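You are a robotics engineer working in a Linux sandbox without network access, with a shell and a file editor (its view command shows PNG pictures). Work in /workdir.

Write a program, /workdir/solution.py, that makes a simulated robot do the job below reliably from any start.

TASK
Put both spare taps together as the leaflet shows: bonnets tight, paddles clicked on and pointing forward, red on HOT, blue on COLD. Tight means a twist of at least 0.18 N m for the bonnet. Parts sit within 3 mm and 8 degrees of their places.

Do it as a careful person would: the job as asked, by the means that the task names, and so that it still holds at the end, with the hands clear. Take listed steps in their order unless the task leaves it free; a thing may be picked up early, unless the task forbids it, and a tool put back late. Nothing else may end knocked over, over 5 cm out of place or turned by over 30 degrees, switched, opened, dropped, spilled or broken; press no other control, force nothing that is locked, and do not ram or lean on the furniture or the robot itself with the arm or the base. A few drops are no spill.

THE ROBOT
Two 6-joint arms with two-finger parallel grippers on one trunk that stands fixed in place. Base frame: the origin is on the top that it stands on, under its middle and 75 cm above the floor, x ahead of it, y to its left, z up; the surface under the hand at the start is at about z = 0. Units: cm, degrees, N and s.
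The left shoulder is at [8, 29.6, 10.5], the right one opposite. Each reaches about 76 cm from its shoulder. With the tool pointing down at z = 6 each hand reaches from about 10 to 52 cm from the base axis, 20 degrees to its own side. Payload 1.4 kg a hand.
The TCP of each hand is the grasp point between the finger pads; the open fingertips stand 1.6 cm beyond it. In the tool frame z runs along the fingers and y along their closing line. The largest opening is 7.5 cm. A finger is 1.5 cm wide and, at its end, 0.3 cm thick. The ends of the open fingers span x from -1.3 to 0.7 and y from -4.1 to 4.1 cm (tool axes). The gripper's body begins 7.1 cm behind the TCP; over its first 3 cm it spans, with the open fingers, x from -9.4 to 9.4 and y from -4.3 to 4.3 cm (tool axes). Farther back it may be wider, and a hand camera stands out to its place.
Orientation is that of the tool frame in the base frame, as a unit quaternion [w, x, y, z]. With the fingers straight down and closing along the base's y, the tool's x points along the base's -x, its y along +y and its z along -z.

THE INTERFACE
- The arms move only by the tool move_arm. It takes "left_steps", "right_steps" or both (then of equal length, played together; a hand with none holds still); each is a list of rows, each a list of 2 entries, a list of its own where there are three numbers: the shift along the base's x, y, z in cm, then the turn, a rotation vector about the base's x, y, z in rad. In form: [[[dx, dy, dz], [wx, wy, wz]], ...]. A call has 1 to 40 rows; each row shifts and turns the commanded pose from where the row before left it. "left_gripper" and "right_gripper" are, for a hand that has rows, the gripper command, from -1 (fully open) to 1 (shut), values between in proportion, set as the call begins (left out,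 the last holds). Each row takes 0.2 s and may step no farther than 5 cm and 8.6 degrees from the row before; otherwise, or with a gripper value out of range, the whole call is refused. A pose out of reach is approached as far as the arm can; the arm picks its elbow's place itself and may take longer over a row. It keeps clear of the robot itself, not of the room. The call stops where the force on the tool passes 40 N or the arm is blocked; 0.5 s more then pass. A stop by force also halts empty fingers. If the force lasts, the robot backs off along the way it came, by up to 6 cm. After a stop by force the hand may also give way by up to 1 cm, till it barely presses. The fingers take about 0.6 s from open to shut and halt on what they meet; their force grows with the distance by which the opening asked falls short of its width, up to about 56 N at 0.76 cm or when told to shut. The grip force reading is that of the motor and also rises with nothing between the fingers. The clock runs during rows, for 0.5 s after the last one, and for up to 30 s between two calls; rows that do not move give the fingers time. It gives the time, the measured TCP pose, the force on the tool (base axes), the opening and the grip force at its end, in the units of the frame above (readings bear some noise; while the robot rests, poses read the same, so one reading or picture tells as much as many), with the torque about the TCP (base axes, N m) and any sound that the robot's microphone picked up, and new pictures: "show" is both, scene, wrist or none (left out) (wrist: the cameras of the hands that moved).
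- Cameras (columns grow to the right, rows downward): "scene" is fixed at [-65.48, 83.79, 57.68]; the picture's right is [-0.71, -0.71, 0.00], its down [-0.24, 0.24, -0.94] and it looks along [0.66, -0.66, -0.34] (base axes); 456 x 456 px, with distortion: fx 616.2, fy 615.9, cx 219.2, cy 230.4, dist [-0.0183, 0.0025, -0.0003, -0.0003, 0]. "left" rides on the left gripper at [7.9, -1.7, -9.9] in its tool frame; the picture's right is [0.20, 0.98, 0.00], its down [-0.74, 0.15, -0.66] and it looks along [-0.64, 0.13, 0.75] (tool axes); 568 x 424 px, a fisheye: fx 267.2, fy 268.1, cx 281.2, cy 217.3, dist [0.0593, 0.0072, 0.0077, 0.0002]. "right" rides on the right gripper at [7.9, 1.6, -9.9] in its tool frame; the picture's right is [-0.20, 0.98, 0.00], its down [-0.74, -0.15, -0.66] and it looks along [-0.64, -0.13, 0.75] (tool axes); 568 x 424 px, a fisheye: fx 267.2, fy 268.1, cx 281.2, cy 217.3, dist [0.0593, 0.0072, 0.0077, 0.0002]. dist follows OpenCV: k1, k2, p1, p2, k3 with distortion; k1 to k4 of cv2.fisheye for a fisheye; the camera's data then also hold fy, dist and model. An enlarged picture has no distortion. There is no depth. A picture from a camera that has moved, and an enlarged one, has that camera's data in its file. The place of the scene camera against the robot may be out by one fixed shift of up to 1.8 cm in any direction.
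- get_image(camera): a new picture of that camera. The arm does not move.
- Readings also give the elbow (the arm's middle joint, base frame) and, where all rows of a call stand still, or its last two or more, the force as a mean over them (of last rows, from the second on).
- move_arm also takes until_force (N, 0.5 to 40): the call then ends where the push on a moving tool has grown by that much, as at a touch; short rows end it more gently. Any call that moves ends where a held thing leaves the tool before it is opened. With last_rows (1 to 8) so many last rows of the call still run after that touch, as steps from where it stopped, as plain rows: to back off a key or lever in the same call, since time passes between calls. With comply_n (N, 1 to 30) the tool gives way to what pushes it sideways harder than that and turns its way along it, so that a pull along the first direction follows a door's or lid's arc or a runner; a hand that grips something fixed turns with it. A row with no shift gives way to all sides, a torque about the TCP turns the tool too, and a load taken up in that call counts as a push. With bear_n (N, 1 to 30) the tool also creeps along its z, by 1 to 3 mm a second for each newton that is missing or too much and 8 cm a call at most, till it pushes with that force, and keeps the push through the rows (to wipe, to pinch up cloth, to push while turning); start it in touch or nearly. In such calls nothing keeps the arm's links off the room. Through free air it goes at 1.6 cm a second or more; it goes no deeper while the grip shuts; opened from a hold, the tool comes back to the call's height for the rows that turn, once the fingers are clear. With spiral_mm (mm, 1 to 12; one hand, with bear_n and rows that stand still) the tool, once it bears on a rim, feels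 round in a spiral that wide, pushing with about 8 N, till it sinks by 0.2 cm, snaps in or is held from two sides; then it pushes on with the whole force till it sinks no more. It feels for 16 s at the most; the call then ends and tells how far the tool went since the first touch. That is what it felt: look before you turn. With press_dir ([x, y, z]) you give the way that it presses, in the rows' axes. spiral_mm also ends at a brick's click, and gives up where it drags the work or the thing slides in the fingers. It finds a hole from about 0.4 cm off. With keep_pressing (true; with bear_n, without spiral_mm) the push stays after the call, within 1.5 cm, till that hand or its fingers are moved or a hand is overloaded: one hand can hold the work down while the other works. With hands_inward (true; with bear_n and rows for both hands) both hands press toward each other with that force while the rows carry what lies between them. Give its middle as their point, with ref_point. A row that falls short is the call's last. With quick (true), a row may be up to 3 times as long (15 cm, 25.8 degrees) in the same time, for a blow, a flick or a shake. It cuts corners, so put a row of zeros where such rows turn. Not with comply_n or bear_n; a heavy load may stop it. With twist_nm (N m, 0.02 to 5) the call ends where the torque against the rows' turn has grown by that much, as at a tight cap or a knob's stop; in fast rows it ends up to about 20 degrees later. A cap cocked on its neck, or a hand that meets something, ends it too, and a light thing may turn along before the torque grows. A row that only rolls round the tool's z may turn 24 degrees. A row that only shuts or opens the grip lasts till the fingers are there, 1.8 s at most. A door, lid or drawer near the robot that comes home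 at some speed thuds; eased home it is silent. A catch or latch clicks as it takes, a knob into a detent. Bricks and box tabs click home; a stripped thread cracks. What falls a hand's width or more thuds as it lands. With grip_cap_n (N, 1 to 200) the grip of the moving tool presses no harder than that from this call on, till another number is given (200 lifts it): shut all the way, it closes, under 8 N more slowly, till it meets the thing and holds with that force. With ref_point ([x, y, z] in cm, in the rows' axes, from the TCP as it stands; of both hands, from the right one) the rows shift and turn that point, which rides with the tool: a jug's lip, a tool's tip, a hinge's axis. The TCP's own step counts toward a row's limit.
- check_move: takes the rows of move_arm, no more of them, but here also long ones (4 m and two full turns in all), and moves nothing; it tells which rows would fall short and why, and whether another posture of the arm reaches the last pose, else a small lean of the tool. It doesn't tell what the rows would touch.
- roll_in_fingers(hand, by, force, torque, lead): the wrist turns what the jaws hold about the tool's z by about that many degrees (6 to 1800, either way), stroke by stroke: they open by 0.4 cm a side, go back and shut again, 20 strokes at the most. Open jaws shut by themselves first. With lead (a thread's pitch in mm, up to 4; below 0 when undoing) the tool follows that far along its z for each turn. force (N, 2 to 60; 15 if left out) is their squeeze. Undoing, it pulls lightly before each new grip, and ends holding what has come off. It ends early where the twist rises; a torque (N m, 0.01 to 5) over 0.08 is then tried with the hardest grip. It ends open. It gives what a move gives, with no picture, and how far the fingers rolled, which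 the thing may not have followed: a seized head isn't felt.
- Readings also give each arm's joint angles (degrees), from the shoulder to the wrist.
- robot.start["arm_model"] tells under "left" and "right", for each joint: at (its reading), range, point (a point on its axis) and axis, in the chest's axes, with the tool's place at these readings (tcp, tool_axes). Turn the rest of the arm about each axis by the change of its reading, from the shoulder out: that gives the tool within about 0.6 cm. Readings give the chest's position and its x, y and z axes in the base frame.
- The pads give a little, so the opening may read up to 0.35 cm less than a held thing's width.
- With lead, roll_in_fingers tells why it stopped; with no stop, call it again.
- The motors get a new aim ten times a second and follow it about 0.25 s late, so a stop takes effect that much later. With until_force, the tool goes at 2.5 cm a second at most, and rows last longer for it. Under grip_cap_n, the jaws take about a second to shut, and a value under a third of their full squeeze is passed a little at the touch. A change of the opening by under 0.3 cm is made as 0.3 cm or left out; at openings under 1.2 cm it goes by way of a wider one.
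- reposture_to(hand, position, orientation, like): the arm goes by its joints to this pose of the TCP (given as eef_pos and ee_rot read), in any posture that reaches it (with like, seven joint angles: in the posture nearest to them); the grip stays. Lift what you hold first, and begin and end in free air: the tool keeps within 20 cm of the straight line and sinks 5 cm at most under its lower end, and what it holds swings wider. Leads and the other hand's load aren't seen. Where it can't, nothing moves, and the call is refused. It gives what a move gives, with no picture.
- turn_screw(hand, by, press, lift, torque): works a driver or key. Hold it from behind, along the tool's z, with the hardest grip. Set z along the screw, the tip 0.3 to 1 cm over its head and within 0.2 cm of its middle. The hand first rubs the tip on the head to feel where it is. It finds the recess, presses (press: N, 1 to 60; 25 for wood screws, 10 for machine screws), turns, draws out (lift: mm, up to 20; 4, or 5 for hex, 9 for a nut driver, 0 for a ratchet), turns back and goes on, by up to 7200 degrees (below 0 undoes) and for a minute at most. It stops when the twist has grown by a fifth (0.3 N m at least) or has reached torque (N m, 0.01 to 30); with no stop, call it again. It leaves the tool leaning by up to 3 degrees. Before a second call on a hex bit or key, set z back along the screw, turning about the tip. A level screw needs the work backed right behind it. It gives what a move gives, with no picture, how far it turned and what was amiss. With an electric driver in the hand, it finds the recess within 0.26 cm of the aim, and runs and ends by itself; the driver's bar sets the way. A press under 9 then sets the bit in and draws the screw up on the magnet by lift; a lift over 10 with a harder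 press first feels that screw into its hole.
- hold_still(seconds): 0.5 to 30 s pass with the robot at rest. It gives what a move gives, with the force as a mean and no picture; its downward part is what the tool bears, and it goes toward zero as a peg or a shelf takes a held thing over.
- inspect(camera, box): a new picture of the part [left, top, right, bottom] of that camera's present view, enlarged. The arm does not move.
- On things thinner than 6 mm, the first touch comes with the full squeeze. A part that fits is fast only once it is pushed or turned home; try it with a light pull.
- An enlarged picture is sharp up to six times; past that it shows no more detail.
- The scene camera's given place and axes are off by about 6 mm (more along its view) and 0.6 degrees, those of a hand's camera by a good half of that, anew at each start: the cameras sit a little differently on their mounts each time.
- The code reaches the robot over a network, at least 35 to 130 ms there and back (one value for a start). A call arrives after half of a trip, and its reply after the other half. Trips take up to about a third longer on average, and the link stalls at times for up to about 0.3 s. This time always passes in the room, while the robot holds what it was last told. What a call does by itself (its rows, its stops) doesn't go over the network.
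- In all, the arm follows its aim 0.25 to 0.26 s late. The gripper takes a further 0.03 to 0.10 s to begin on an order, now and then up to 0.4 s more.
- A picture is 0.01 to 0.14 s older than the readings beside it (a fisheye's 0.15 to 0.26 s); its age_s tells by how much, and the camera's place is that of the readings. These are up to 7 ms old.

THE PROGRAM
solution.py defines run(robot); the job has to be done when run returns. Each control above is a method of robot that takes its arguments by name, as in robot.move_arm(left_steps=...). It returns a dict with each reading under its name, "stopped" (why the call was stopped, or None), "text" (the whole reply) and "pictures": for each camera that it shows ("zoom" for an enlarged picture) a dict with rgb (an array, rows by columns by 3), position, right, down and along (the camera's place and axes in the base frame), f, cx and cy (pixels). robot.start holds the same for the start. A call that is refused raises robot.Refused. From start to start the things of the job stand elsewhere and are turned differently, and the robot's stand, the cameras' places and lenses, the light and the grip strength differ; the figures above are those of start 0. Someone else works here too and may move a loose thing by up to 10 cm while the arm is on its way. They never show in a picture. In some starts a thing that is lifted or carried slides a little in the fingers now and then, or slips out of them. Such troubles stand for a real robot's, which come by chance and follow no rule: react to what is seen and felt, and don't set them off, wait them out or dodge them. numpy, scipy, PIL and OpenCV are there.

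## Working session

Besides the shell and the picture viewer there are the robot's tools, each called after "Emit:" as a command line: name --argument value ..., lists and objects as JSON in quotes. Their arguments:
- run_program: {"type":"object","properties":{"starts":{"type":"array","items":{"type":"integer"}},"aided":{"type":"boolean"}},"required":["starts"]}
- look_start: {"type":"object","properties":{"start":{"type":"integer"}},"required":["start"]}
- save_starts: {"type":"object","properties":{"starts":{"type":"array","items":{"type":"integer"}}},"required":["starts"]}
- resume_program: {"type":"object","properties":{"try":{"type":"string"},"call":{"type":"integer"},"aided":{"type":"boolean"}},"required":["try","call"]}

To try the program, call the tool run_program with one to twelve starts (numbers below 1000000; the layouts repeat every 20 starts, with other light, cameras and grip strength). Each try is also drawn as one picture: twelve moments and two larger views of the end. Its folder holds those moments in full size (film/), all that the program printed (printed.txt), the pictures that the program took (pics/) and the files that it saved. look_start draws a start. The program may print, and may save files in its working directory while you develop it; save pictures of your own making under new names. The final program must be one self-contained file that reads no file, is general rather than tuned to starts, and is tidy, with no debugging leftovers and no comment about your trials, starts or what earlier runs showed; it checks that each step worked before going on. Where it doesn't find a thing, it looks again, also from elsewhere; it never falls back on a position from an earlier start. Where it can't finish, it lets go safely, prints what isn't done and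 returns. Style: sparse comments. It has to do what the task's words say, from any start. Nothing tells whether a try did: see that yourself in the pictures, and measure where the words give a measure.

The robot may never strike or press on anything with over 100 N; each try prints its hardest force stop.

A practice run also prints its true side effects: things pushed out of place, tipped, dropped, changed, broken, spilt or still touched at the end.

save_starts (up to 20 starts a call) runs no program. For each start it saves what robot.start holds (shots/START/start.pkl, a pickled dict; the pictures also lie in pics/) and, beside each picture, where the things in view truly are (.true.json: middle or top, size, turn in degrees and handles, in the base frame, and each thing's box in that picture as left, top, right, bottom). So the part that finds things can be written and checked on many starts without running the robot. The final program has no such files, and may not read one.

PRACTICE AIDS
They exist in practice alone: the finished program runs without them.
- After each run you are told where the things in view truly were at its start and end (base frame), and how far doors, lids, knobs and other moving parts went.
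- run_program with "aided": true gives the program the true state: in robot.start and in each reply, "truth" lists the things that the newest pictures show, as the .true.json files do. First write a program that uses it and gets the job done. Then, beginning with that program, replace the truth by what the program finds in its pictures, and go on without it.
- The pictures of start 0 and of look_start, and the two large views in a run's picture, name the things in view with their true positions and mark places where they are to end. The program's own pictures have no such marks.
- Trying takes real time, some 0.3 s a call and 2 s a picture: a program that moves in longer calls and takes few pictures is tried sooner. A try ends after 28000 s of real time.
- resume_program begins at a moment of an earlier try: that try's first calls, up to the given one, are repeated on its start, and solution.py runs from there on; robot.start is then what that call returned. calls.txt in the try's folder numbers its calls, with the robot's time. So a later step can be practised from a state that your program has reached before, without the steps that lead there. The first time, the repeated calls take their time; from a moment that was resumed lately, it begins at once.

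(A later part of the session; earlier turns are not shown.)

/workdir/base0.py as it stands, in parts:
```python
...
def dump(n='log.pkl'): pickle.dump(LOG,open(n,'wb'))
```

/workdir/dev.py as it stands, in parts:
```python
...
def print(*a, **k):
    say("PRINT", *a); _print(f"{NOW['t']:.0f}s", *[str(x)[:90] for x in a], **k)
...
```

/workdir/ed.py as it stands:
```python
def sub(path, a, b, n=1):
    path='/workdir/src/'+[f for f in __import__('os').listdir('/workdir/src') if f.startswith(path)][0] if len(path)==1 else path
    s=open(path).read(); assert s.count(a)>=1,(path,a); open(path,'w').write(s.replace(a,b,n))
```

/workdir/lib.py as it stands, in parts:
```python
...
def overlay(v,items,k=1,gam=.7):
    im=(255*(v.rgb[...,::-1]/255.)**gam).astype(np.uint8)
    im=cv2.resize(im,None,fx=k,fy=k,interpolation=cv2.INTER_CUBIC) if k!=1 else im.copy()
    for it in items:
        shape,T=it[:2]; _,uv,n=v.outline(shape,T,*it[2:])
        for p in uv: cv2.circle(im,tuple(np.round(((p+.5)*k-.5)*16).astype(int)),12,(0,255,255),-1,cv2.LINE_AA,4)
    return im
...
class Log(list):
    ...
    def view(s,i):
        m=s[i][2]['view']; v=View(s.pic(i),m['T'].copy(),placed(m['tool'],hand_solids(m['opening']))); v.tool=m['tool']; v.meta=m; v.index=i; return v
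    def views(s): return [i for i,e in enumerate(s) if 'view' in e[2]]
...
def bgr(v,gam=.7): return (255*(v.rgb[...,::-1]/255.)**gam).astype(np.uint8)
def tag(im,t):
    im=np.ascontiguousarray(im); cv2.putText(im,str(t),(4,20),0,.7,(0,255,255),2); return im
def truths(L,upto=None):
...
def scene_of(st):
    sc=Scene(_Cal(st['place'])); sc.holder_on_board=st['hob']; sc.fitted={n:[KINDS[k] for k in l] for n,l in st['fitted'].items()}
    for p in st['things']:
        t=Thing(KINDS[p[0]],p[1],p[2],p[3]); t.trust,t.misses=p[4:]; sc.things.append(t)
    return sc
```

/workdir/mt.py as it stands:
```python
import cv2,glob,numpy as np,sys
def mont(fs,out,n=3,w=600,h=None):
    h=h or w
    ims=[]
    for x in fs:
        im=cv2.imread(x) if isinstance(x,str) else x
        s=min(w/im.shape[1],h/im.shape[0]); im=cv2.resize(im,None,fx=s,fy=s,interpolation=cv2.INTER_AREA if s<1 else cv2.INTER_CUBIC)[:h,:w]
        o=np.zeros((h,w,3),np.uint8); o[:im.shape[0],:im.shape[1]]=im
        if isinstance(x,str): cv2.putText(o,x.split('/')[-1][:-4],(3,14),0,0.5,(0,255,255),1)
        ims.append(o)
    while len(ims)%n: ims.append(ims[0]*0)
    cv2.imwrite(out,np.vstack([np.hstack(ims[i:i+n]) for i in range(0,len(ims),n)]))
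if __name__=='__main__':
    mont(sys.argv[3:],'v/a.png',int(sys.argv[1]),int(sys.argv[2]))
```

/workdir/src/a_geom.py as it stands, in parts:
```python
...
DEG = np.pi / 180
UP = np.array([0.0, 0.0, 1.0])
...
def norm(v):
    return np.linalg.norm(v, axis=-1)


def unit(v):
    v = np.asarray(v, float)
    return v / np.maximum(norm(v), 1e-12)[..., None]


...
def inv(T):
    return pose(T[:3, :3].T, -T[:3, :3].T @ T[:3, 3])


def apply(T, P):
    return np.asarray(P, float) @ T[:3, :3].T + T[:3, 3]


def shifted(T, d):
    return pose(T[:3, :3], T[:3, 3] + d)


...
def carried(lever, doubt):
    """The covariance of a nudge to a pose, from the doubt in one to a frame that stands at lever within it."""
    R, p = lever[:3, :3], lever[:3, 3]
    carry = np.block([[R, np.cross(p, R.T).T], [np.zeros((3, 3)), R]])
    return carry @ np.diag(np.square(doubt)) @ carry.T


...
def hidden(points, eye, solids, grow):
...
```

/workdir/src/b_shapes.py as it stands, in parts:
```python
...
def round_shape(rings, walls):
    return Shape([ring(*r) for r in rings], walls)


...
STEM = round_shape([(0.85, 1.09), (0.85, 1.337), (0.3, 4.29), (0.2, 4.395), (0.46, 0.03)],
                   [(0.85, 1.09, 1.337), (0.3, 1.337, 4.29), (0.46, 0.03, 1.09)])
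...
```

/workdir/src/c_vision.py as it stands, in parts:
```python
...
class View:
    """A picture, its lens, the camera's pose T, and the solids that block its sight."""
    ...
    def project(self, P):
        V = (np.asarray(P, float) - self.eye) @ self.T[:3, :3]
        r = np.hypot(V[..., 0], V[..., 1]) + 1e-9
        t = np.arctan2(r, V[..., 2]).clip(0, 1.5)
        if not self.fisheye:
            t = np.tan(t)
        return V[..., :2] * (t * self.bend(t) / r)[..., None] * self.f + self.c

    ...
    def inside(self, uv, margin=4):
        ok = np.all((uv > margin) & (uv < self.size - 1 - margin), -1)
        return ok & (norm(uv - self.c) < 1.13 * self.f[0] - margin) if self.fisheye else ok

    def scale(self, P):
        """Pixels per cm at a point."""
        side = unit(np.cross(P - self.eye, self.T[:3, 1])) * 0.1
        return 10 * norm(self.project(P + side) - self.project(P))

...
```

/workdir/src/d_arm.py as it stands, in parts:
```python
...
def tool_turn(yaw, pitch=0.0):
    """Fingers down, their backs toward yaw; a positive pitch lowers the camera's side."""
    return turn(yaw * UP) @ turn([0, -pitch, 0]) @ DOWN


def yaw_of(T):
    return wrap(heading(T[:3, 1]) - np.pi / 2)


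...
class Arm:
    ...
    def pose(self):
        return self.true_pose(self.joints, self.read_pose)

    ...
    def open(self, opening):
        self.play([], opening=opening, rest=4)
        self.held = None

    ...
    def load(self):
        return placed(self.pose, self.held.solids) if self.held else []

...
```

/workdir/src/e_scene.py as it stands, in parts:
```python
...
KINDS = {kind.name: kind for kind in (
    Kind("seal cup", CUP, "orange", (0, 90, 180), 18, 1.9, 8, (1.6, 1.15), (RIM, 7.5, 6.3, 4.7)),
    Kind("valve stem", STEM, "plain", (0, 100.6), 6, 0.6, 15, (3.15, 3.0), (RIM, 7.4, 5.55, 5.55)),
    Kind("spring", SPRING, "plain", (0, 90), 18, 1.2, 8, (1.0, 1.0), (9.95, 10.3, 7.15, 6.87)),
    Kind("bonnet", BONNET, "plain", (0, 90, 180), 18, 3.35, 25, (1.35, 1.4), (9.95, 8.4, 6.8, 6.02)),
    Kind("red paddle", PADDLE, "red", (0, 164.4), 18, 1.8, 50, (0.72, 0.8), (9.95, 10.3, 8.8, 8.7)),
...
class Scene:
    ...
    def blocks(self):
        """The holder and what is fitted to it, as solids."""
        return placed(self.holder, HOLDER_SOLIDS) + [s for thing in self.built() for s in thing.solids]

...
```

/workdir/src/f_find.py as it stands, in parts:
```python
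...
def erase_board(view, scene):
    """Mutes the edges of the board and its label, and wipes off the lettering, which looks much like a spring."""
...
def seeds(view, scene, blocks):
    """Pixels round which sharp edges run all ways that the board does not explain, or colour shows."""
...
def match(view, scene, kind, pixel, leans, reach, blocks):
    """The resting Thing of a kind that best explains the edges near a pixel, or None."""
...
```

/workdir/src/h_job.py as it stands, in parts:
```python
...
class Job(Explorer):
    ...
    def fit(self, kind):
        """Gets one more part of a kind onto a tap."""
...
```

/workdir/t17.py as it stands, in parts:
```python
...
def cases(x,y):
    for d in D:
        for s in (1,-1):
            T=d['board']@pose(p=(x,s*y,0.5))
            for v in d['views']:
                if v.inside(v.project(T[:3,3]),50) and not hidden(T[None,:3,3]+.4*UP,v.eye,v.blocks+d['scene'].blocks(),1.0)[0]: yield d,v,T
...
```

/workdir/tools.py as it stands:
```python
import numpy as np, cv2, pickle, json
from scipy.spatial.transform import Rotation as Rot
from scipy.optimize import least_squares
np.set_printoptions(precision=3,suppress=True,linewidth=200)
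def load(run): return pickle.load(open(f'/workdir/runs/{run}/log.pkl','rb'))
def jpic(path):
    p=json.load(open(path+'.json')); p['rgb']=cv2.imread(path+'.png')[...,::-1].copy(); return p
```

```bash
cd /workdir && grep -n "PRINT" runs/020_start228/trace.txt; n=$(grep -n "816s\] PRINT" runs/020_start228/trace.txt | cut -d: -f1); tail -n +$((n-14)) runs/020_start228/trace.txt | grep -v " board " | cut -c1-210 | head -120
```

```text
91:[108 c108 160s] PRINT the seal cup is not where it was; trying again
234:[267 c267 371s] PRINT stopped in row 8 (right hand): the held thing left the tool; trying again
320:[364 c364 584s] PRINT the spring did not go onto the HOT tap; trying again
331:[375 c375 598s] PRINT the spring did not go onto the HOT tap; trying again
405:[481 c481 816s] PRINT stopped in row 9 (left hand): the held thing left the tool; trying again
491:[599 c599 1067s] PRINT no way found to get the part onto a tap; trying again
493:[601 c601 1078s] PRINT no way found to get the part onto a tap; trying again
496:[603 c603 1090s] PRINT no way found to get the part onto a tap; trying again
546:[662 c662 1217s] PRINT both taps are put together
547:[662 c662 1217s] PRINT real 2612 cpu 291 calls 662
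[465 c465 792s]   stop/heard: stopped in row 3 (right hand): the torque grew by the amount asked; th None
[467 c467 794s] ==== insist fit ['bonnet']
[467 c467 794s]  choose left cost 2.4 G [32.05  9.41  3.05] yaw -38 pitch 15  bonnet [32.19  9.31  1.87] lean 0 yaw -0 sc 0.66
[473 c473 804s]   sight 473 bonnet 0.95
[473 c473 804s]   relocate 473 bonnet [32.28  9.37  1.85] lean 0 yaw 0 sc 0.95 [ 0.94  0.6  -0.13]
[474 c474 804s]   relocate 474 bonnet [32.29  9.37  1.84] lean 0 yaw 0 sc 0.93 [ 0.14 -0.   -0.08]
[474 c474 804s]  choose left cost 2.4 G [32.16  9.47  3.02] yaw -38 pitch 15  bonnet [32.29  9.37  1.84] lean 0 yaw 0 sc 0.95
[476 c476 807s]   relocate 476 bonnet [32.37  9.39  1.76] lean 0 yaw -0 sc 0.92 [ 0.77  0.21 -0.8 ]
[477 c477 809s]   lower left 0.07 z 3.01 F [-0.7, 1.1, -0.9]
[478 c478 811s]   close 3.28 25.70 F [-1.8, 1.2, 0.3]
[479 c479 811s]   held 479 True 0.89 open 3.28 mid [0.04 0.01 1.1 ] moved [-0.68  0.06 -0.48] [-0.15 -0.54  0.03]
[480 c480 813s]  insert left cost 1.7 G [27.96 -3.02  9.19] yaw -56 pitch 14 HOT
[481 c481 816s]   stop/heard: stopped in row 9 (left hand): the held thing left the tool; the comman thud
[481 c481 816s] PRINT stopped in row 9 (left hand): the held thing left the tool; trying again
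[481 c481 816s]  recover
[483 c483 819s]  search bonnet
[486 c486 824s]   sight 486 bonnet 0.91
[486 c486 824s]   map blue paddle [30.25 20.07  0.82] lean 3 yaw -111 sc 0.85 trust 802
[486 c486 824s]   map red paddle [ 19.06 -14.76   1.26] lean 1 yaw 101 sc 0.86 trust 331
[486 c486 824s]   map spring [39.35 19.04  1.19] lean 0 yaw -0 sc 0.40 trust 15
[486 c486 824s]   map bonnet [31.94  9.68  1.89] lean 0 yaw -0 sc 0.91 trust 81
[486 c486 824s]  choose left cost 2.8 G [31.8   9.79  3.07] yaw -38 pitch 15  bonnet [31.94  9.68  1.89] lean 0 yaw -0 sc 0.91
[489 c489 832s]   sight 489 bonnet 0.95
[489 c489 832s]   relocate 489 bonnet [31.92  9.68  1.86] lean 0 yaw 0 sc 0.95 [-0.2   0.   -0.28]
[490 c490 832s]   relocate 490 bonnet [31.95  9.67  1.83] lean 0 yaw 0 sc 0.90 [ 0.28 -0.15 -0.28]
[490 c490 832s]  choose left cost 2.9 G [31.85  9.81  3.01] yaw -53 pitch 15  bonnet [31.95  9.67  1.83] lean 0 yaw 0 sc 0.95
[494 c494 837s]   relocate 494 bonnet [31.87  9.53  1.85] lean 0 yaw 0 sc 0.87 [-0.8  -1.39  0.18]
[495 c495 839s]   lower left -0.09 z 2.94 F [0.2, -0.4, 0.2]
[496 c496 841s]   close 3.30 25.80 F [0.5, -0.3, -0.9]
[497 c497 841s]   held 497 True 0.88 open 3.30 mid [0.04 0.01 0.98] moved [-0.55  0.06 -0.3 ] [-0.37 -0.32  0.11]
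[498 c498 843s]  insert left cost 2.8 G [28.03 -3.02  9.07] yaw -71 pitch 15 HOT
[501 c501 848s]   held 501 True 0.85 open 3.30 mid [0.04 0.   0.99] moved [-0.06 -0.04  0.15] [ 0.04  0.06 -0.03]
[501 c501 848s]   tap 501 HOT moved [ 0.61  0.37 -0.08] part [ -0.34   0.95 120.45] lean [ 0.03 -0.08]
[505 c505 851s]   held 505 True 0.84 open 3.30 mid [0.05 0.01 0.98] moved [ 0.08  0.03 -0.15] [-0.02  0.02  0.01]
[505 c505 851s]   tap 505 HOT moved [-0.24 -0.33  0.6 ] part [ 0.5  -0.46 83.25] lean [-0.03  0.08]
[507 c507 852s]   held 507 True 0.84 open 3.30 mid [0.05 0.01 0.97] moved [-0.    0.   -0.02] [-0.01 -0.03  0.  ]
[507 c507 852s]   tap 507 HOT moved [0.26 0.11 0.53] part [-0.2   0.51 84.28] lean [-0.14  0.17]
[508 c508 854s]   lower left 0.23 z 9.17 F [1.3, -1.2, 1.3]
[509 c509 854s]   held 509 True 0.81 open 3.30 mid [0.04 0.01 0.98] moved [-0.05  0.02  0.04] [-0.02 -0.06  0.01]
[512 c512 857s]   tap 512 HOT moved [0.42 0.54 0.1 ] part None lean None
[512 c512 857s]   on_tap 512 (array([ 0.  , -0.02,  6.77]), 0.85, 'lean', 0, 'yaw', 0.0)
[512 c512 857s] ==== insist screw ['HOT']
[516 c516 872s]   bonnet 516 HOT moved [ 0.4  -0.3   0.22] height 6.74
[517 c517 875s]   lower left 0.09 z 9.45 F [-0.3, 0.9, 0.8]
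[518 c518 875s]   bonnet 518 HOT moved [ 1.05 -0.56 -0.26] height 6.74
[521 c521 880s]   close 3.28 25.70 F [1.4, 1.2, 1.6]
[525 c525 897s]   bonnet 525 HOT moved [-0.31  0.16  0.84] height 6.58
[528 c528 903s]   close 3.30 25.80 F [0.6, 0.6, 0.9]
[532 c532 919s]   bonnet 532 HOT moved [-0.92  0.47 -0.99] height 6.50
[534 c534 924s]   close 3.33 25.30 F [-1.2, -1.7, 0.2]
[538 c538 941s]   bonnet 538 HOT moved [ 0.81 -0.15  0.45] height 6.34
[539 c539 945s]   close 3.25 25.90 F [-0.2, 2.0, 2.1]
[543 c543 962s]   bonnet 543 HOT moved [-0.48 -0.09  0.25] height 6.18
[545 c545 966s]   close 3.30 26.00 F [-0.3, -0.8, 0.9]
[549 c549 983s]   bonnet 549 HOT moved [ 0.4  -0.22 -0.63] height 6.10
[551 c551 988s]   close 3.33 25.40 F [-0.8, -1.1, 0.6]
[552 c552 992s]   stop/heard: stopped in row 18 (right hand): the torque grew by the amount asked; t None
[555 c555 997s]   bonnet 555 HOT moved [-1.72  1.03  0.04] height 6.02
[557 c557 1001s]   close 3.25 42.20 F [-1.4, -0.7, 0.4]
[558 c558 1002s]   stop/heard: stopped in row 3 (right hand): the torque grew by the amount asked; th None
[559 c559 1004s]   stop/heard: stopped in row 4 (right hand): the torque grew by the amount asked; th None
[561 c561 1006s] ==== insist fit ['red paddle']
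[562 c562 1006s]  choose right cost 4.0 G [ 19.43 -16.76   2.31] yaw -79 pitch 0  red paddle [ 19.06 -14.76   1.26] lean 1 yaw 101 sc 0.86
[567 c567 1016s]   sight 567 red paddle 0.90
[567 c567 1016s]   relocate 567 red paddle [ 19.12 -14.83   1.31] lean 1 yaw 100 sc 0.88 [ 0.56 -0.71  0.49]
[568 c568 1016s]   relocate 568 red paddle [ 19.1  -14.91   1.14] lean 0 yaw 101 sc 0.90 [ 0.07 -0.04 -0.25]
[569 c569 1016s]  choose right cost 3.9 G [ 19.5  -16.91   2.21] yaw -79 pitch 0  red paddle [ 19.1  -14.91   1.14] lean 0 yaw 101 sc 0.90
[571 c571 1020s]   relocate 571 red paddle [ 19.05 -14.85   1.16] lean 0 yaw 101 sc 0.90 [-0.58  0.65  0.17]
[572 c572 1021s]   lower left 0.06 z 2.28 F [0.0, 0.1, 0.4]
[573 c573 1024s]   close 1.68 52.80 F [0.6, -0.1, 0.6]
[574 c574 1024s]   held 574 True 0.90 open 1.68 mid [ 2.09 -0.02  1.02] moved [ 0.19 -0.16 -0.17] [-0.03 -0.17  0.15]
[575 c575 1026s]  insert right cost 1.4 G [28.14 -3.19 10.64] yaw 0 pitch -0 HOT
[579 c579 1031s]   held 579 True 0.88 open 1.68 mid [2.18 0.02 0.87] moved [ 0.94  0.37 -1.5 ] [0.49 1.54 0.79]
[579 c579 1031s]   tap 579 HOT moved [0.41 0.23 0.45] part [ -1.42 -31.24 107.1 ] lean [1.03 0.64]
[581 c581 1035s]   stop/heard: stopped in row 2 (right hand): the force on the tool changed by as muc None
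[582 c582 1036s]   stop/heard: stopped in row 1 (right hand): the force on the tool changed by as muc None
[582 c582 1036s]   lower left 0.15 z 10.54 F [-0.2, -0.4, -0.6]
[583 c583 1036s]   held 583 True 0.85 open 1.68 mid [2.18 0.02 0.87] moved [ 0.   -0.02  0.03] [0.1  0.04 0.06]
[584 c584 1038s]   stop/heard: stopped in row 6 (right hand): the force on the tool changed by as muc snap
[587 c587 1041s]   tap 587 HOT moved [-0.06  0.99  0.54] part None lean None
[587 c587 1041s]   on_tap 587 (array([0.03, 0.07, 8.64]), 0.87, 'lean', 1, 'yaw', -0.1)
[587 c587 1041s] ==== insist fit ['blue paddle']
[587 c587 1041s]  choose left cost 8.7 G [30.92 21.85  1.85] yaw 69 pitch 13  blue paddle [30.25 20.07  0.82] lean 3 yaw -111 sc 0.85
[591 c591 1054s]   sight 591 blue paddle 0.91
[591 c591 1054s]   relocate 591 blue paddle [30.14 20.18  0.88] lean 4 yaw -111 sc 0.91 [-1.08  1.16  0.59]
[592 c592 1054s]   relocate 592 blue paddle [30.15 20.2   0.87] lean 3 yaw -111 sc 0.91 [ 0.11  0.15 -0.12]
[592 c592 1054s]  choose left cost 8.3 G [30.88 21.98  1.86] yaw 69 pitch 12  blue paddle [30.15 20.2   0.87] lean 3 yaw -111 sc 0.91
[594 c594 1060s]   relocate 594 blue paddle [30.12 20.14  1.03] lean 4 yaw -112 sc 0.88 [-0.31 -0.59  1.59]
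[595 c595 1061s]   lower left 0.08 z 2.05 F [0.1, 0.3, 1.6]
[597 c597 1065s]   close 1.68 53.20 F [-0.2, -0.4, 0.4]
[598 c598 1065s]   held 598 True 0.88 open 1.68 mid [ 2.06 -0.01  0.36] moved [-0.06 -0.11 -0.88] [-0.18  0.18 -0.43]
[599 c599 1067s] PRINT no way found to get the part onto a tap; trying again
[599 c599 1067s]  recover
[601 c601 1078s] PRINT no way found to get the part onto a tap; trying again
[601 c601 1078s]  recover
[603 c603 1090s]   stop/heard: stopped in row 4 (left hand): the held thing left the tool; the comman None
[603 c603 1090s] PRINT no way found to get the part onto a tap; trying again
[603 c603 1090s]  recover
[605 c605 1103s]  search blue paddle
[608 c608 1110s]   sight 608 
[611 c611 1118s]   sight 611 
[612 c612 1118s]   sight 612 blue paddle 0.80
[612 c612 1118s]   map spring [39.35 19.04  1.19] lean 0 yaw -0 sc 0.40 trust 15
[612 c612 1118s]   map blue paddle [32.81 27.55  0.84] lean 3 yaw -98 sc 0.80 trust 83
[612 c612 1118s]  choose left cost 10.0 G [33.03 29.43  1.87] yaw 82 pitch 13  blue paddle [32.81 27.55  0.84] lean 3 yaw -98 sc 0.80
[615 c615 1135s]   sight 615 blue paddle 0.89
[615 c615 1135s]   relocate 615 blue paddle [32.76 27.65  0.55] lean 1 yaw -95 sc 0.89 [-0.5   1.08 -2.85]
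[616 c616 1135s]   relocate 616 blue paddle [32.76 27.69  0.51] lean 2 yaw -95 sc 0.91 [-0.16  0.24 -0.33]
[616 c616 1135s]  choose left cost 10.0 G [32.96 29.93  1.74] yaw -95 pitch -2  blue paddle [32.76 27.69  0.51] lean 2 yaw -95 sc 0.89
[621 c621 1151s]   relocate 621 blue paddle [32.62 27.43  0.77] lean 1 yaw -96 sc 0.87 [-1.4  -2.55  2.57]
[622 c622 1153s]   lower left -0.09 z 1.86 F [-0.8, -0.7, 1.6]
[625 c625 1157s]   close 1.68 53.10 F [-1.2, -1.3, 1.2]
[626 c626 1157s]   held 626 True 0.68 open 1.68 mid [-2.44  0.13  1.03] moved [-1.45  1.27 -0.47] [-0.48 -0.12 -3.31]
[627 c627 1159s]  put_down left cost 6.6 G [24.2   9.02  2.36] yaw -33 pitch -0 
[630 c630 1165s]   sight 630 
[631 c631 1165s]   held 631 True 0.78 open 1.68 mid [-2.39  0.11  0.96] moved [ 0.42 -0.2  -0.67] [-0.13  0.01  0.35]
[632 c632 1168s]   stop/heard: stopped in row 3 (left hand): the force on the tool changed by as much None
[632 c632 1168s]   lower left 0.14 z 2.29 F [0.0, 0.4, 1.6]
[634 c634 1172s]  choose right cost 3.9 G [24.53  8.81  2.37] yaw 150 pitch -0  blue paddle [26.3   7.78  1.33] lean 0 yaw -30 sc 1.00
[639 c639 1184s]   sight 639 blue paddle 0.88
```

```bash
cd /workdir && n=$(grep -n "784s\] PRINT" runs/020_start225/trace.txt | cut -d: -f1); grep " map " runs/020_start225/trace.txt | head -14; tail -n +$((n-50)) runs/020_start225/trace.txt | grep -v " board " | cut -c1-210 | head -90;  grep -n "blue paddle" runs/020_start225/trace.txt | head
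```

```text
[44 c44 68s]   map spring [ 16.36 -18.72   1.22] lean 0 yaw -0 sc 0.44 trust 10
[44 c44 68s]   map seal cup [20.72 16.58  1.51] lean 0 yaw 0 sc 0.95 trust 158
[44 c44 68s]   map seal cup [24.92 17.16  1.53] lean 0 yaw 0 sc 0.92 trust 152
[44 c44 68s]   map bonnet [29.68 20.12  1.9 ] lean 0 yaw -0 sc 0.89 trust 155
[44 c44 68s]   map spring [35.03 26.1   1.2 ] lean 0 yaw 0 sc 0.64 trust 26
[44 c44 68s]   map valve stem [ 27.39 -17.42   2.68] lean 0 yaw 0 sc 0.81 trust 69
[44 c44 68s]   map red paddle [ 18.72 -12.9    1.34] lean 1 yaw -65 sc 0.88 trust 239
[44 c44 68s]   map bonnet [ 29.81 -13.19   1.88] lean 0 yaw -0 sc 0.87 trust 152
[143 c143 191s]   map spring [ 16.36 -18.72   1.22] lean 0 yaw -0 sc 0.44 trust 10
[143 c143 191s]   map red paddle [ 18.72 -12.9    1.34] lean 1 yaw -65 sc 0.88 trust 239
[143 c143 191s]   map bonnet [ 29.84 -13.19   1.85] lean 0 yaw -0 sc 0.86 trust 284
[143 c143 191s]   map valve stem [22.78 27.06  2.69] lean 0 yaw -0 sc 0.72 trust 30
[143 c143 191s]   map bonnet [29.68 20.13  1.9 ] lean 0 yaw -0 sc 0.85 trust 368
[143 c143 191s]   map spring [35.03 26.1   1.2 ] lean 0 yaw 0 sc 0.64 trust 45
[384 c384 675s]  choose right cost 5.8 G [ 17.92 -11.23   2.4 ] yaw 115 pitch 16  red paddle [ 18.72 -12.9    1.34] lean 1 yaw -65 sc 0.88
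[387 c387 684s]   sight 387 red paddle 0.91
[387 c387 684s]   relocate 387 red paddle [ 18.7  -12.97   1.32] lean 0 yaw -65 sc 0.91 [-0.2  -0.67 -0.16]
[388 c388 684s]   relocate 388 red paddle [ 18.71 -12.97   1.32] lean 0 yaw -65 sc 0.92 [ 0.07  0.03 -0.  ]
[388 c388 684s]  choose right cost 5.7 G [ 17.91 -11.27   2.36] yaw 115 pitch 15  red paddle [ 18.71 -12.97   1.32] lean 0 yaw -65 sc 0.91
[390 c390 689s]   relocate 390 red paddle [ 18.81 -12.99   1.32] lean 0 yaw -65 sc 0.88 [ 1.04 -0.22 -0.05]
[391 c391 691s]   lower left 0.05 z 2.41 F [0.4, 0.5, 0.6]
[392 c392 694s]   close 1.68 50.10 F [0.1, 0.2, 0.8]
[393 c393 694s]   held 393 True 0.82 open 1.68 mid [ 2.04 -0.01  0.45] moved [-1.08 -0.11 -0.36] [ 0.49 -0.26 -0.07]
[394 c394 696s]  insert right cost 3.7 G [28.01  6.75 10.59] yaw -0 pitch 15 HOT
[397 c397 702s]   held 397 True 0.86 open 1.68 mid [ 2.01 -0.01  0.48] moved [-0.3  -0.02  0.32] [0.16 0.28 0.14]
[397 c397 702s]   tap 397 HOT moved [0.2  0.11 0.16] part [  0.25 -29.23 105.63] lean [ 0.13 -0.04]
[399 c399 705s]   stop/heard: stopped in row 2 (right hand): the force on the tool changed by as muc None
[400 c400 706s]   stop/heard: stopped in row 1 (right hand): the force on the tool changed by as muc None
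[400 c400 706s]   lower left 0.23 z 10.67 F [-1.0, -1.3, 0.7]
[401 c401 706s]   held 401 True 0.87 open 1.68 mid [ 2.01 -0.02  0.5 ] moved [-0.06 -0.06  0.18] [-0.06 -0.2  -0.08]
[402 c402 708s]   stop/heard: stopped in row 6 (right hand): the force on the tool changed by as muc snap
[405 c405 711s]   tap 405 HOT moved [-0.17  0.74  0.15] part None lean None
[405 c405 711s]   on_tap 405 (array([-0.  ,  0.05,  8.65]), 0.91, 'lean', 0, 'yaw', 0.1)
[405 c405 711s] ==== insist fit ['blue paddle']
[405 c405 711s]  search blue paddle
[410 c410 724s]   sight 410 
[413 c413 730s]   sight 413 
[416 c416 734s]   sight 416 
[417 c417 734s]   sight 417 
[420 c420 744s]   sight 420 spring 0.32
[421 c421 744s]   sight 421 
[426 c426 754s]   sight 426 
[427 c427 754s]   sight 427 
[431 c431 760s]   sight 431 
[432 c432 760s]   sight 432 
[435 c435 769s]   sight 435 
[436 c436 769s]   sight 436 
[439 c439 776s]   sight 439 
[440 c440 776s]   sight 440 
[440 c440 776s]   map spring [44.15 33.95  0.59] lean 90 yaw 123 sc 0.32 trust 10
[443 c443 784s]   tap 443 COLD moved [0.19 0.23 0.15] part None lean None
[443 c443 784s]   on_tap 443 None
[443 c443 784s] PRINT no blue paddle is to be had; trying again
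[443 c443 784s]  recover
[443 c443 784s]  search blue paddle
[448 c448 796s]   sight 448 
[449 c449 796s]   sight 449 
[452 c452 802s]   sight 452 
[453 c453 802s]   sight 453 
[456 c456 810s]   sight 456 
[457 c457 810s]   sight 457 blue paddle 0.69
[457 c457 810s]   map spring [44.15 33.95  0.59] lean 90 yaw 123 sc 0.32 trust 10
[457 c457 810s]   map blue paddle [20.25 38.08  0.83] lean 1 yaw 63 sc 0.69 trust 34
[460 c460 810s]  choose left cost 8.6 G [19.21 36.04  1.88] yaw 63 pitch -0  blue paddle [20.25 38.08  0.83] lean 1 yaw 63 sc 0.69
[464 c464 828s]   sight 464 blue paddle 0.85
[464 c464 828s]   relocate 464 blue paddle [20.51 38.06  0.78] lean 0 yaw 63 sc 0.85 [ 2.57 -0.19 -0.49]
[465 c465 828s]   relocate 465 blue paddle [20.51 38.07  0.79] lean 0 yaw 63 sc 0.87 [0.03 0.03 0.08]
[468 c468 828s]  choose left cost 8.8 G [19.46 36.02  1.81] yaw 63 pitch 0  blue paddle [20.51 38.07  0.79] lean 0 yaw 63 sc 0.85
[470 c470 835s]   relocate 470 blue paddle [20.5  38.    0.82] lean 1 yaw 63 sc 0.86 [-0.13 -0.66  0.28]
[471 c471 837s]   lower left 0.24 z 2.08 F [-0.2, 0.2, 0.9]
[473 c473 841s]   close 1.68 50.60 F [0.8, -1.0, 3.3]
[474 c474 841s]   held 474 True 0.71 open 1.68 mid [-2.32 -0.    0.93] moved [-0.65 -0.04 -0.02] [ 0.07  0.05 -0.37]
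[475 c475 843s]  put_down left cost 5.9 G [19.53 -4.21  2.26] yaw -120 pitch 0 
[480 c480 856s]   sight 480 
[481 c481 856s]   held 481 True 0.71 open 1.68 mid [-2.32 -0.01  0.92] moved [ 0.05 -0.03 -0.1 ] [ 0.07 -0.    0.07]
[482 c482 859s]   lower left 0.18 z 2.28 F [-0.5, -1.0, -0.1]
[484 c484 862s]  choose right cost 3.4 G [19.29 -4.59  2.36] yaw 60 pitch 15  blue paddle [18.35 -6.21  1.33] lean 0 yaw -120 sc 1.00
[488 c488 875s]   sight 488 blue paddle 0.87
[488 c488 875s]   relocate 488 blue paddle [18.48 -6.27  1.32] lean 0 yaw -120 sc 0.87 [ 1.25 -0.61 -0.06]
[489 c489 875s]   relocate 489 blue paddle [18.49 -6.26  1.33] lean 0 yaw -120 sc 0.88 [0.08 0.05 0.1 ]
[489 c489 875s]  choose right cost 4.1 G [19.42 -4.64  2.37] yaw 60 pitch 15  blue paddle [18.49 -6.26  1.33] lean 0 yaw -120 sc 0.87
[491 c491 878s]   relocate 491 blue paddle [18.54 -6.23  1.3 ] lean 0 yaw -120 sc 0.89 [ 0.56  0.3  -0.31]
[492 c492 880s]   lower left 0.09 z 2.43 F [0.1, -0.2, -0.1]
[493 c493 882s]   close 1.68 49.60 F [-0.3, -1.3, -0.3]
[494 c494 882s]   held 494 True 0.86 open 1.68 mid [ 1.95 -0.01  0.48] moved [-0.7  -0.06 -0.34] [ 0.84 -0.86 -0.21]
[495 c495 884s]  insert right cost 2.4 G [27.89 -3.26 10.57] yaw -0 pitch 14 COLD
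[498 c498 889s]   held 498 True 0.84 open 1.68 mid [ 1.91 -0.01  0.52] moved [-0.42 -0.07  0.44] [0.06 0.36 0.21]
[498 c498 889s]   tap 498 COLD moved [0.16 0.27 0.15] part [ -2.54 -29.13 109.02] lean [ 0.2  -0.36]
[501 c501 894s]   stop/heard: stopped in row 2 (right hand): the force on the tool changed by as muc None
[502 c502 895s]   stop/heard: stopped in row 1 (right hand): the force on the tool changed by as muc None
[502 c502 895s]   lower left 0.21 z 10.64 F [0.2, 0.3, -0.2]
[503 c503 895s]   held 503 True 0.83 open 1.68 mid [ 1.91 -0.02  0.52] moved [ 0.02 -0.02 -0.04] [ 0.07  0.06 -0.03]
[504 c504 897s]   stop/heard: stopped in row 6 (right hand): the force on the tool changed by as muc snap
[507 c507 900s]   tap 507 COLD moved [-0.59  1.09  0.47] part None lean None
[507 c507 900s]   on_tap 507 (array([-0.05,  0.08,  8.68]), 0.89, 'lean', 0, 'yaw', -0.2)
[507 c507 900s] ==== insist leave []
[507 c507 900s]  recover
[509 c509 906s] PRINT both taps are put together
[509 c509 906s] PRINT real 1889 cpu 163 calls 509
310:[405 c405 711s] ==== insist fit ['blue paddle']
311:[405 c405 711s]  search blue paddle
339:[443 c443 784s] PRINT no blue paddle is to be had; trying again
341:[443 c443 784s]  search blue paddle
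350:[457 c457 810s]   sight 457 blue paddle 0.69
352:[457 c457 810s]   map blue paddle [20.25 38.08  0.83] lean 1 yaw 63 sc 0.69 trust 34
353:[460 c460 810s]  choose left cost 8.6 G [19.21 36.04  1.88] yaw 63 pitch -0  blue paddle [20.25 38.08  0.83] lean 1 yaw 63 sc 0.69
355:[464 c464 828s]   sight 464 blue paddle 0.85
356:[464 c464 828s]   relocate 464 blue paddle [20.51 38.06  0.78] lean 0 yaw 63 sc 0.85 [ 2.57 -0.19 -0.49]
357:[465 c465 828s]   relocate 465 blue paddle [20.51 38.07  0.79] lean 0 yaw 63 sc 0.87 [0.03 0.03 0.08]
```

```bash
cd /workdir && cat > t47.py <<'E'
from lib import *
import sys
np.set_printoptions(precision=2,suppress=True,linewidth=200)
def tr(L,i):
    t=L[i][2].get('truth') or []
    if isinstance(t,dict): t=sum((v['things'] if isinstance(v,dict) else v for v in t.values()),[])
    return t
K=KINDS['valve stem']; cases=[]; rest=[]
for run in sorted(glob.glob('/workdir/runs/020*')+glob.glob('/workdir/runs/019*')):
  L=Log(run); TR=truths(L)
  if 'tap holder' not in TR: continue
  for i in L.views():
    m=L[i][2]['view']; d=dict(m['drawn'])
    if 'valve stem' not in d: continue
    mid=apply(d[K.name],K.middle)
    c=min((x for x in tr(L,i) if x['name']==K.name),key=lambda x:norm(np.array(x['centre'])-mid),default=None)
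    if c is None: continue
    if m['held'] and m['held'][0]==K.name and 'tap' in d and c['tilt']<=1:
        hy=next((x for x in tr(L,i) if x['name']=='tap holder'),TR['tap holder'][0])['centre']
        ax=np.array([hy[0]-.215,hy[1]+5*(1 if d['tap'][1,3]>hy[1] else -1),0])
        cases.append((L.view(i),d[K.name],np.array(c['centre'])-ax+d['tap'][:3,3],c['tilt']))
    elif not m['held'] and c['tilt']==0 and len(m['drawn'])==1 and norm(mid-c['centre'])<1 and c['centre'][2]<3: rest.append((L.view(i),d[K.name],np.array(c['centre'])))
pickle.dump(([(v.rgb,v.f,v.c,v.T,v.blocks,v.tool,*r) for v,*r in cases],[(v.rgb,v.f,v.c,v.T,v.blocks,v.tool,*r) for v,*r in rest]),open('stem.pkl','wb'))
print(len(cases),len(rest))
ims=[]
for v,T,c,_ in cases[::max(1,len(cases)//8)][:8]:
    u=v.project(apply(T,K.middle)).astype(int); k=3; im=overlay(v,[(STEM,T)],k); h=330
    ims.append(im[max(0,u[1]*k-h):u[1]*k+h,max(0,u[0]*k-h//2-50):u[0]*k+h//2+50])
mont(ims,'v/a.png',4,400)
E
rm -f v/a.png; timeout 400 python3 t47.py
```

```text
90 75
```

View /workdir/v/a.png

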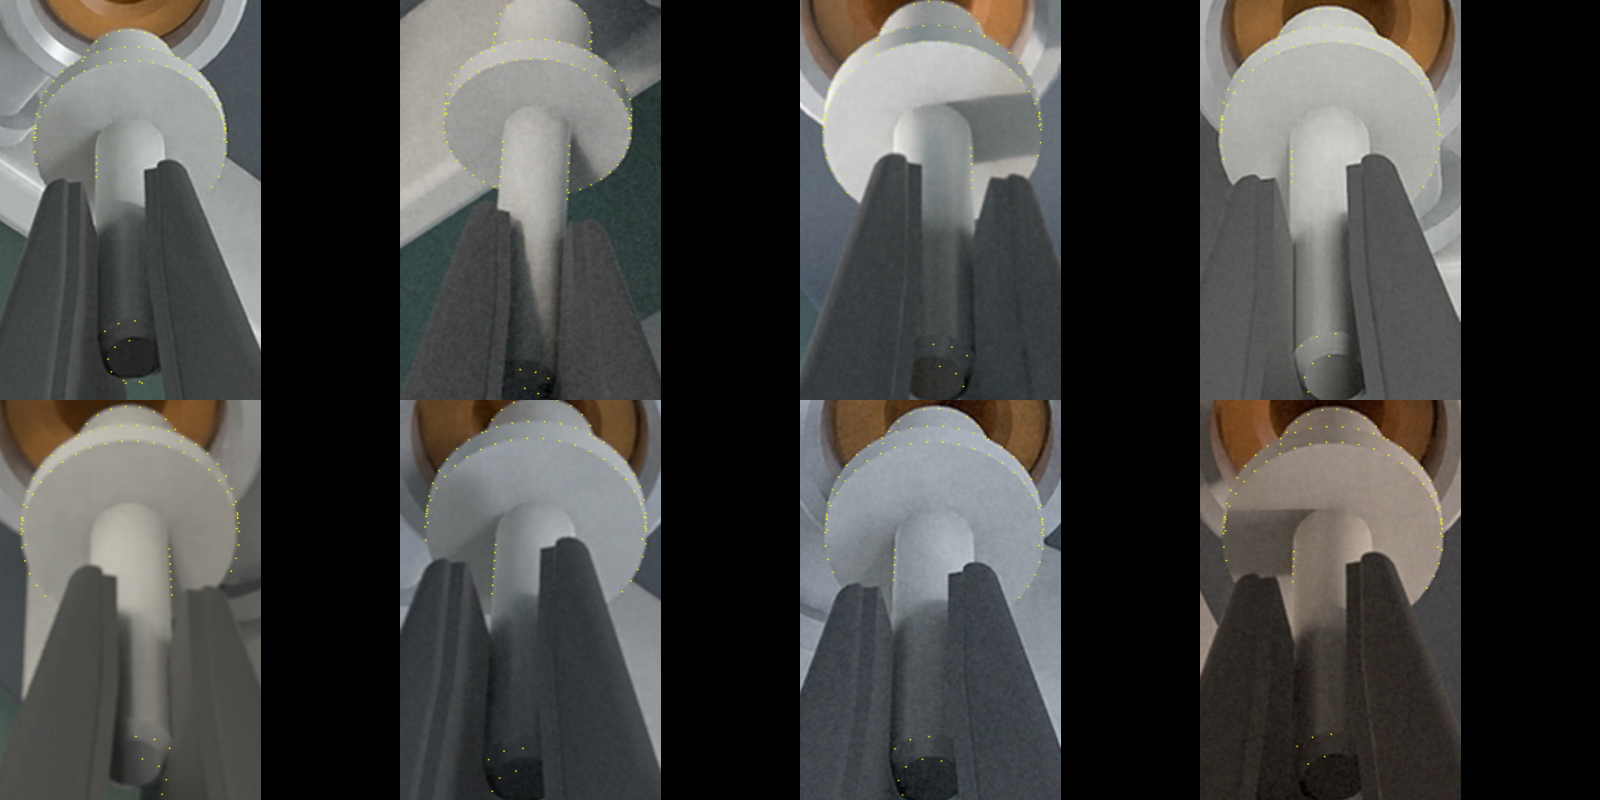

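```bash
cd /workdir && cat > t48.py <<'E'
from lib import *
import sys
np.set_printoptions(precision=2,suppress=True,linewidth=200)
K=KINDS['valve stem']; cases,rest=pickle.load(open('stem.pkl','rb'))
def mk(c):
    rgb,f,cc,T,blocks,tool,*r=c; v=View(dict(rgb=rgb,f=f[0],fy=f[1],cx=cc[0],cy=cc[1]),T,blocks); v.tool=tool; return v,*r
cases=[mk(c) for c in cases]; rest=[mk(c) for c in rest]
def shape(r=.85,z0=1.09,z1=1.337,pin=.46,pz=.03,top=4.395,sh=.3,root=False):
    return round_shape([(r,z0),(r,z1),(sh,top-.105),(0.2,top),(pin,pz)]+[(sh,z1)]*root,[(r,z0,z1),(sh,z1,top-.105),(pin,pz,z0)])
def ev(S,n=2):
    E=[];Tl=[]
    for v,T0,c,tilt in cases:
        T=pose(T0[:3,:3],c-T0[:3,:3]@K.middle); pivot=pose(tool_turn(yaw_of(v.tool)),apply(v.tool,(0,0,1.15)))
        for _ in range(n): T=fit([v],S,T,carried(inv(T)@pivot,[.15,.02,.15,.5*DEG,2*DEG,DEG]),(7,5,4,3))[0]
        R=pivot[:3,:3]; E.append((T[:3,3]-(c-2.2*UP))@R*10); Tl.append(T[:3,2]@R[:,0]/DEG)
    Z=[]
    for v,T0,c in rest:
        T=shifted(T0,-(T0[2,3]-(c[2]-2.2))*unit(v.eye-T0[:3,3])/unit(v.eye-T0[:3,3])[2])
        for _ in range(n): T=fit([v],S,T,[.5,.5,.2,.002,.002,.001],(8,6,4,3,3))[0]
        Z.append((T[2,3]-(c[2]-2.2))*10)
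    return f"held foot {np.mean(E,0)} sd {np.std(E,0)} tilt {np.mean(Tl):.1f} sd {np.std(Tl):.1f} rest z {np.mean(Z):.1f} sd {np.std(Z):.1f}"
for k in sys.argv[1:]: print(k,ev(eval(f'shape({k})')),flush=True)
E
timeout 550 python3 t48.py "" r=.84 "z0=1.0,z1=1.25" "z0=1.15,z1=1.4" "pz=.1" "top=4.3" "top=4.5" pin=.45 root=True
```

```text
 held foot [-0.24 -0.01 -0.52] sd [0.65 0.3  0.61] tilt 0.5 sd 1.0 rest z 1.4 sd 0.8
r=.84 held foot [ 0.06 -0.02 -0.92] sd [0.64 0.28 0.77] tilt 0.7 sd 0.9 rest z 2.6 sd 1.2
z0=1.0,z1=1.25 held foot [-0.06  0.03 -0.73] sd [0.67 0.28 0.66] tilt 0.8 sd 1.1 rest z 2.0 sd 1.3
z0=1.15,z1=1.4 held foot [-0.15  0.02 -0.45] sd [0.47 0.31 0.5 ] tilt 0.6 sd 0.7 rest z 0.4 sd 0.7
pz=.1 held foot [-0.37  0.02 -0.59] sd [0.72 0.31 0.64] tilt 1.0 sd 1.2 rest z 1.4 sd 0.8
top=4.3 held foot [-0.01  0.01 -0.72] sd [0.54 0.3  0.65] tilt 0.3 sd 1.5 rest z 1.3 sd 0.8
top=4.5 held foot [-0.27 -0.01 -0.62] sd [0.74 0.31 0.62] tilt 0.8 sd 1.3 rest z 1.7 sd 0.9
pin=.45 held foot [-0.22 -0.01 -0.59] sd [0.72 0.32 0.64] tilt 0.6 sd 1.1 rest z 1.5 sd 0.7
root=True held foot [-0.27 -0.   -0.63] sd [0.63 0.31 0.57] tilt 0.6 sd 1.0 rest z 1.4 sd 0.8
```

```bash
cd /workdir && timeout 570 python3 t48.py "z0=1.2,z1=1.45" "z0=1.15,z1=1.45" "z0=1.2,z1=1.4" "z0=1.15,z1=1.4,pz=0" "z0=1.15,z1=1.4,pz=.1" "z0=1.15,z1=1.4,pin=.48" "z0=1.15,z1=1.4,r=.855" "z0=1.2,z1=1.45,pz=.1" "z0=1.15,z1=1.4,root=True" "z0=1.25,z1=1.5,pz=.1" "z0=1.15,z1=1.4,top=4.45"
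```

```text
z0=1.2,z1=1.45 held foot [ 0.22  0.03 -0.34] sd [0.43 0.32 0.52] tilt 0.0 sd 0.7 rest z 0.4 sd 0.8
z0=1.15,z1=1.45 held foot [-0.1   0.03 -0.41] sd [0.54 0.31 0.6 ] tilt 0.6 sd 0.8 rest z 0.1 sd 0.8
z0=1.2,z1=1.4 held foot [-0.12  0.02 -0.55] sd [0.5 0.3 0.5] tilt 0.6 sd 0.7 rest z 0.7 sd 0.7
z0=1.15,z1=1.4,pz=0 held foot [-0.16  0.03 -0.57] sd [0.47 0.32 0.56] tilt 0.8 sd 0.7 rest z 0.4 sd 0.7
z0=1.15,z1=1.4,pz=.1 held foot [-0.12  0.01 -0.15] sd [0.48 0.3  0.44] tilt 0.1 sd 0.9 rest z 0.4 sd 0.7
z0=1.15,z1=1.4,pin=.48 held foot [-0.18  0.03 -0.57] sd [0.47 0.32 0.59] tilt 0.8 sd 0.7 rest z 0.4 sd 0.7
z0=1.15,z1=1.4,r=.855 held foot [-0.45  0.02 -0.01] sd [0.57 0.31 0.45] tilt 0.5 sd 1.0 rest z -0.3 sd 0.8
z0=1.2,z1=1.45,pz=.1 held foot [ 0.22  0.02 -0.32] sd [0.43 0.31 0.44] tilt -0.0 sd 0.6 rest z 0.4 sd 0.8
z0=1.15,z1=1.4,root=True held foot [-0.18  0.02 -0.47] sd [0.58 0.31 0.48] tilt 0.7 sd 1.0 rest z 0.4 sd 0.7
z0=1.25,z1=1.5,pz=.1 held foot [ 0.59  0.02 -0.08] sd [0.52 0.33 0.51] tilt -0.6 sd 0.8 rest z 0.9 sd 0.9
z0=1.15,z1=1.4,top=4.45 held foot [-0.45  0.02 -0.08] sd [0.6  0.32 0.49] tilt 1.0 sd 0.9 rest z 0.7 sd 0.7
```

```bash
cd /workdir && cp -r src old/src_020 && python3 - <<'E'
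from ed import sub
sub('b','''STEM = round_shape([(0.85, 1.09), (0.85, 1.337), (0.3, 4.29), (0.2, 4.395), (0.46, 0.03)],
                   [(0.85, 1.09, 1.337), (0.3, 1.337, 4.29), (0.46, 0.03, 1.09)])''','''STEM = round_shape([(0.85, 1.17), (0.85, 1.42), (0.3, 4.29), (0.2, 4.395), (0.46, 0.1)],
                   [(0.85, 1.17, 1.42), (0.3, 1.42, 4.29), (0.46, 0.1, 1.17)])''')
E
cat > t49.py <<'E'
from lib import *
import sys
np.set_printoptions(precision=2,suppress=True,linewidth=200)
L=Log('020_start230'); P=np.array([26.3,-4.6,2.3]); K=KINDS['spring']; ims=[]
first=next(i for i,e in enumerate(L) if any(x['name']=='spring' and norm(np.array(x['centre'])-P)<.5 for x in (e[2].get('truth') or []) if isinstance(x,dict)))
print(first,len(L))
for i in L.views():
    if i<first or L[i][0]!='inspect': continue
    v=L.view(i); sc=scene_of(v.meta['state']); u=v.project(P)
    if not v.inside(u,15) or hidden(P[None],v.eye,v.blocks+sc.blocks(),0)[0] or v.scale(P)>45: continue
    erase_board(v,sc); bl=sc.blocks(); s=seeds(v,sc,bl[1:]); d=norm(s-u)/v.scale(P) if len(s) else np.array([9])
    m=match(v,sc,K,u,K.leans[:1],K.radius+.2,bl)
    print(i,'scale %.0f'%v.scale(P),'seeds',len(s),'nearest %.1f rank %d'%(d.min(),d.argmin()),m and (m.middle,round(m.score,2),round(m.evidence)))
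    im=bgr(v); [cv2.circle(im,tuple(p.astype(int)),4,(0,255,255),1) for p in s]; u=u.astype(int); im=cv2.copyMakeBorder(im,100,100,100,100,0)
    ims.append(tag(im[u[1]:u[1]+200,u[0]:u[0]+200].copy(),i))
    if len(ims)>=18: break
mont(ims,'v/a.png',6,260)
E
rm -f v/a.png; timeout 400 python3 t49.py
```

```text
193 362
204 scale 26 seeds 7 nearest 1.8 rank 1 (array([26.35, -5.25,  2.31]), np.float64(0.52), 21)
261 scale 21 seeds 6 nearest 1.8 rank 1 (array([26.38, -5.24,  2.32]), np.float64(0.46), 19)
324 scale 18 seeds 4 nearest 2.7 rank 1 (array([26.36, -5.3 ,  2.32]), np.float64(0.47), 5)
```

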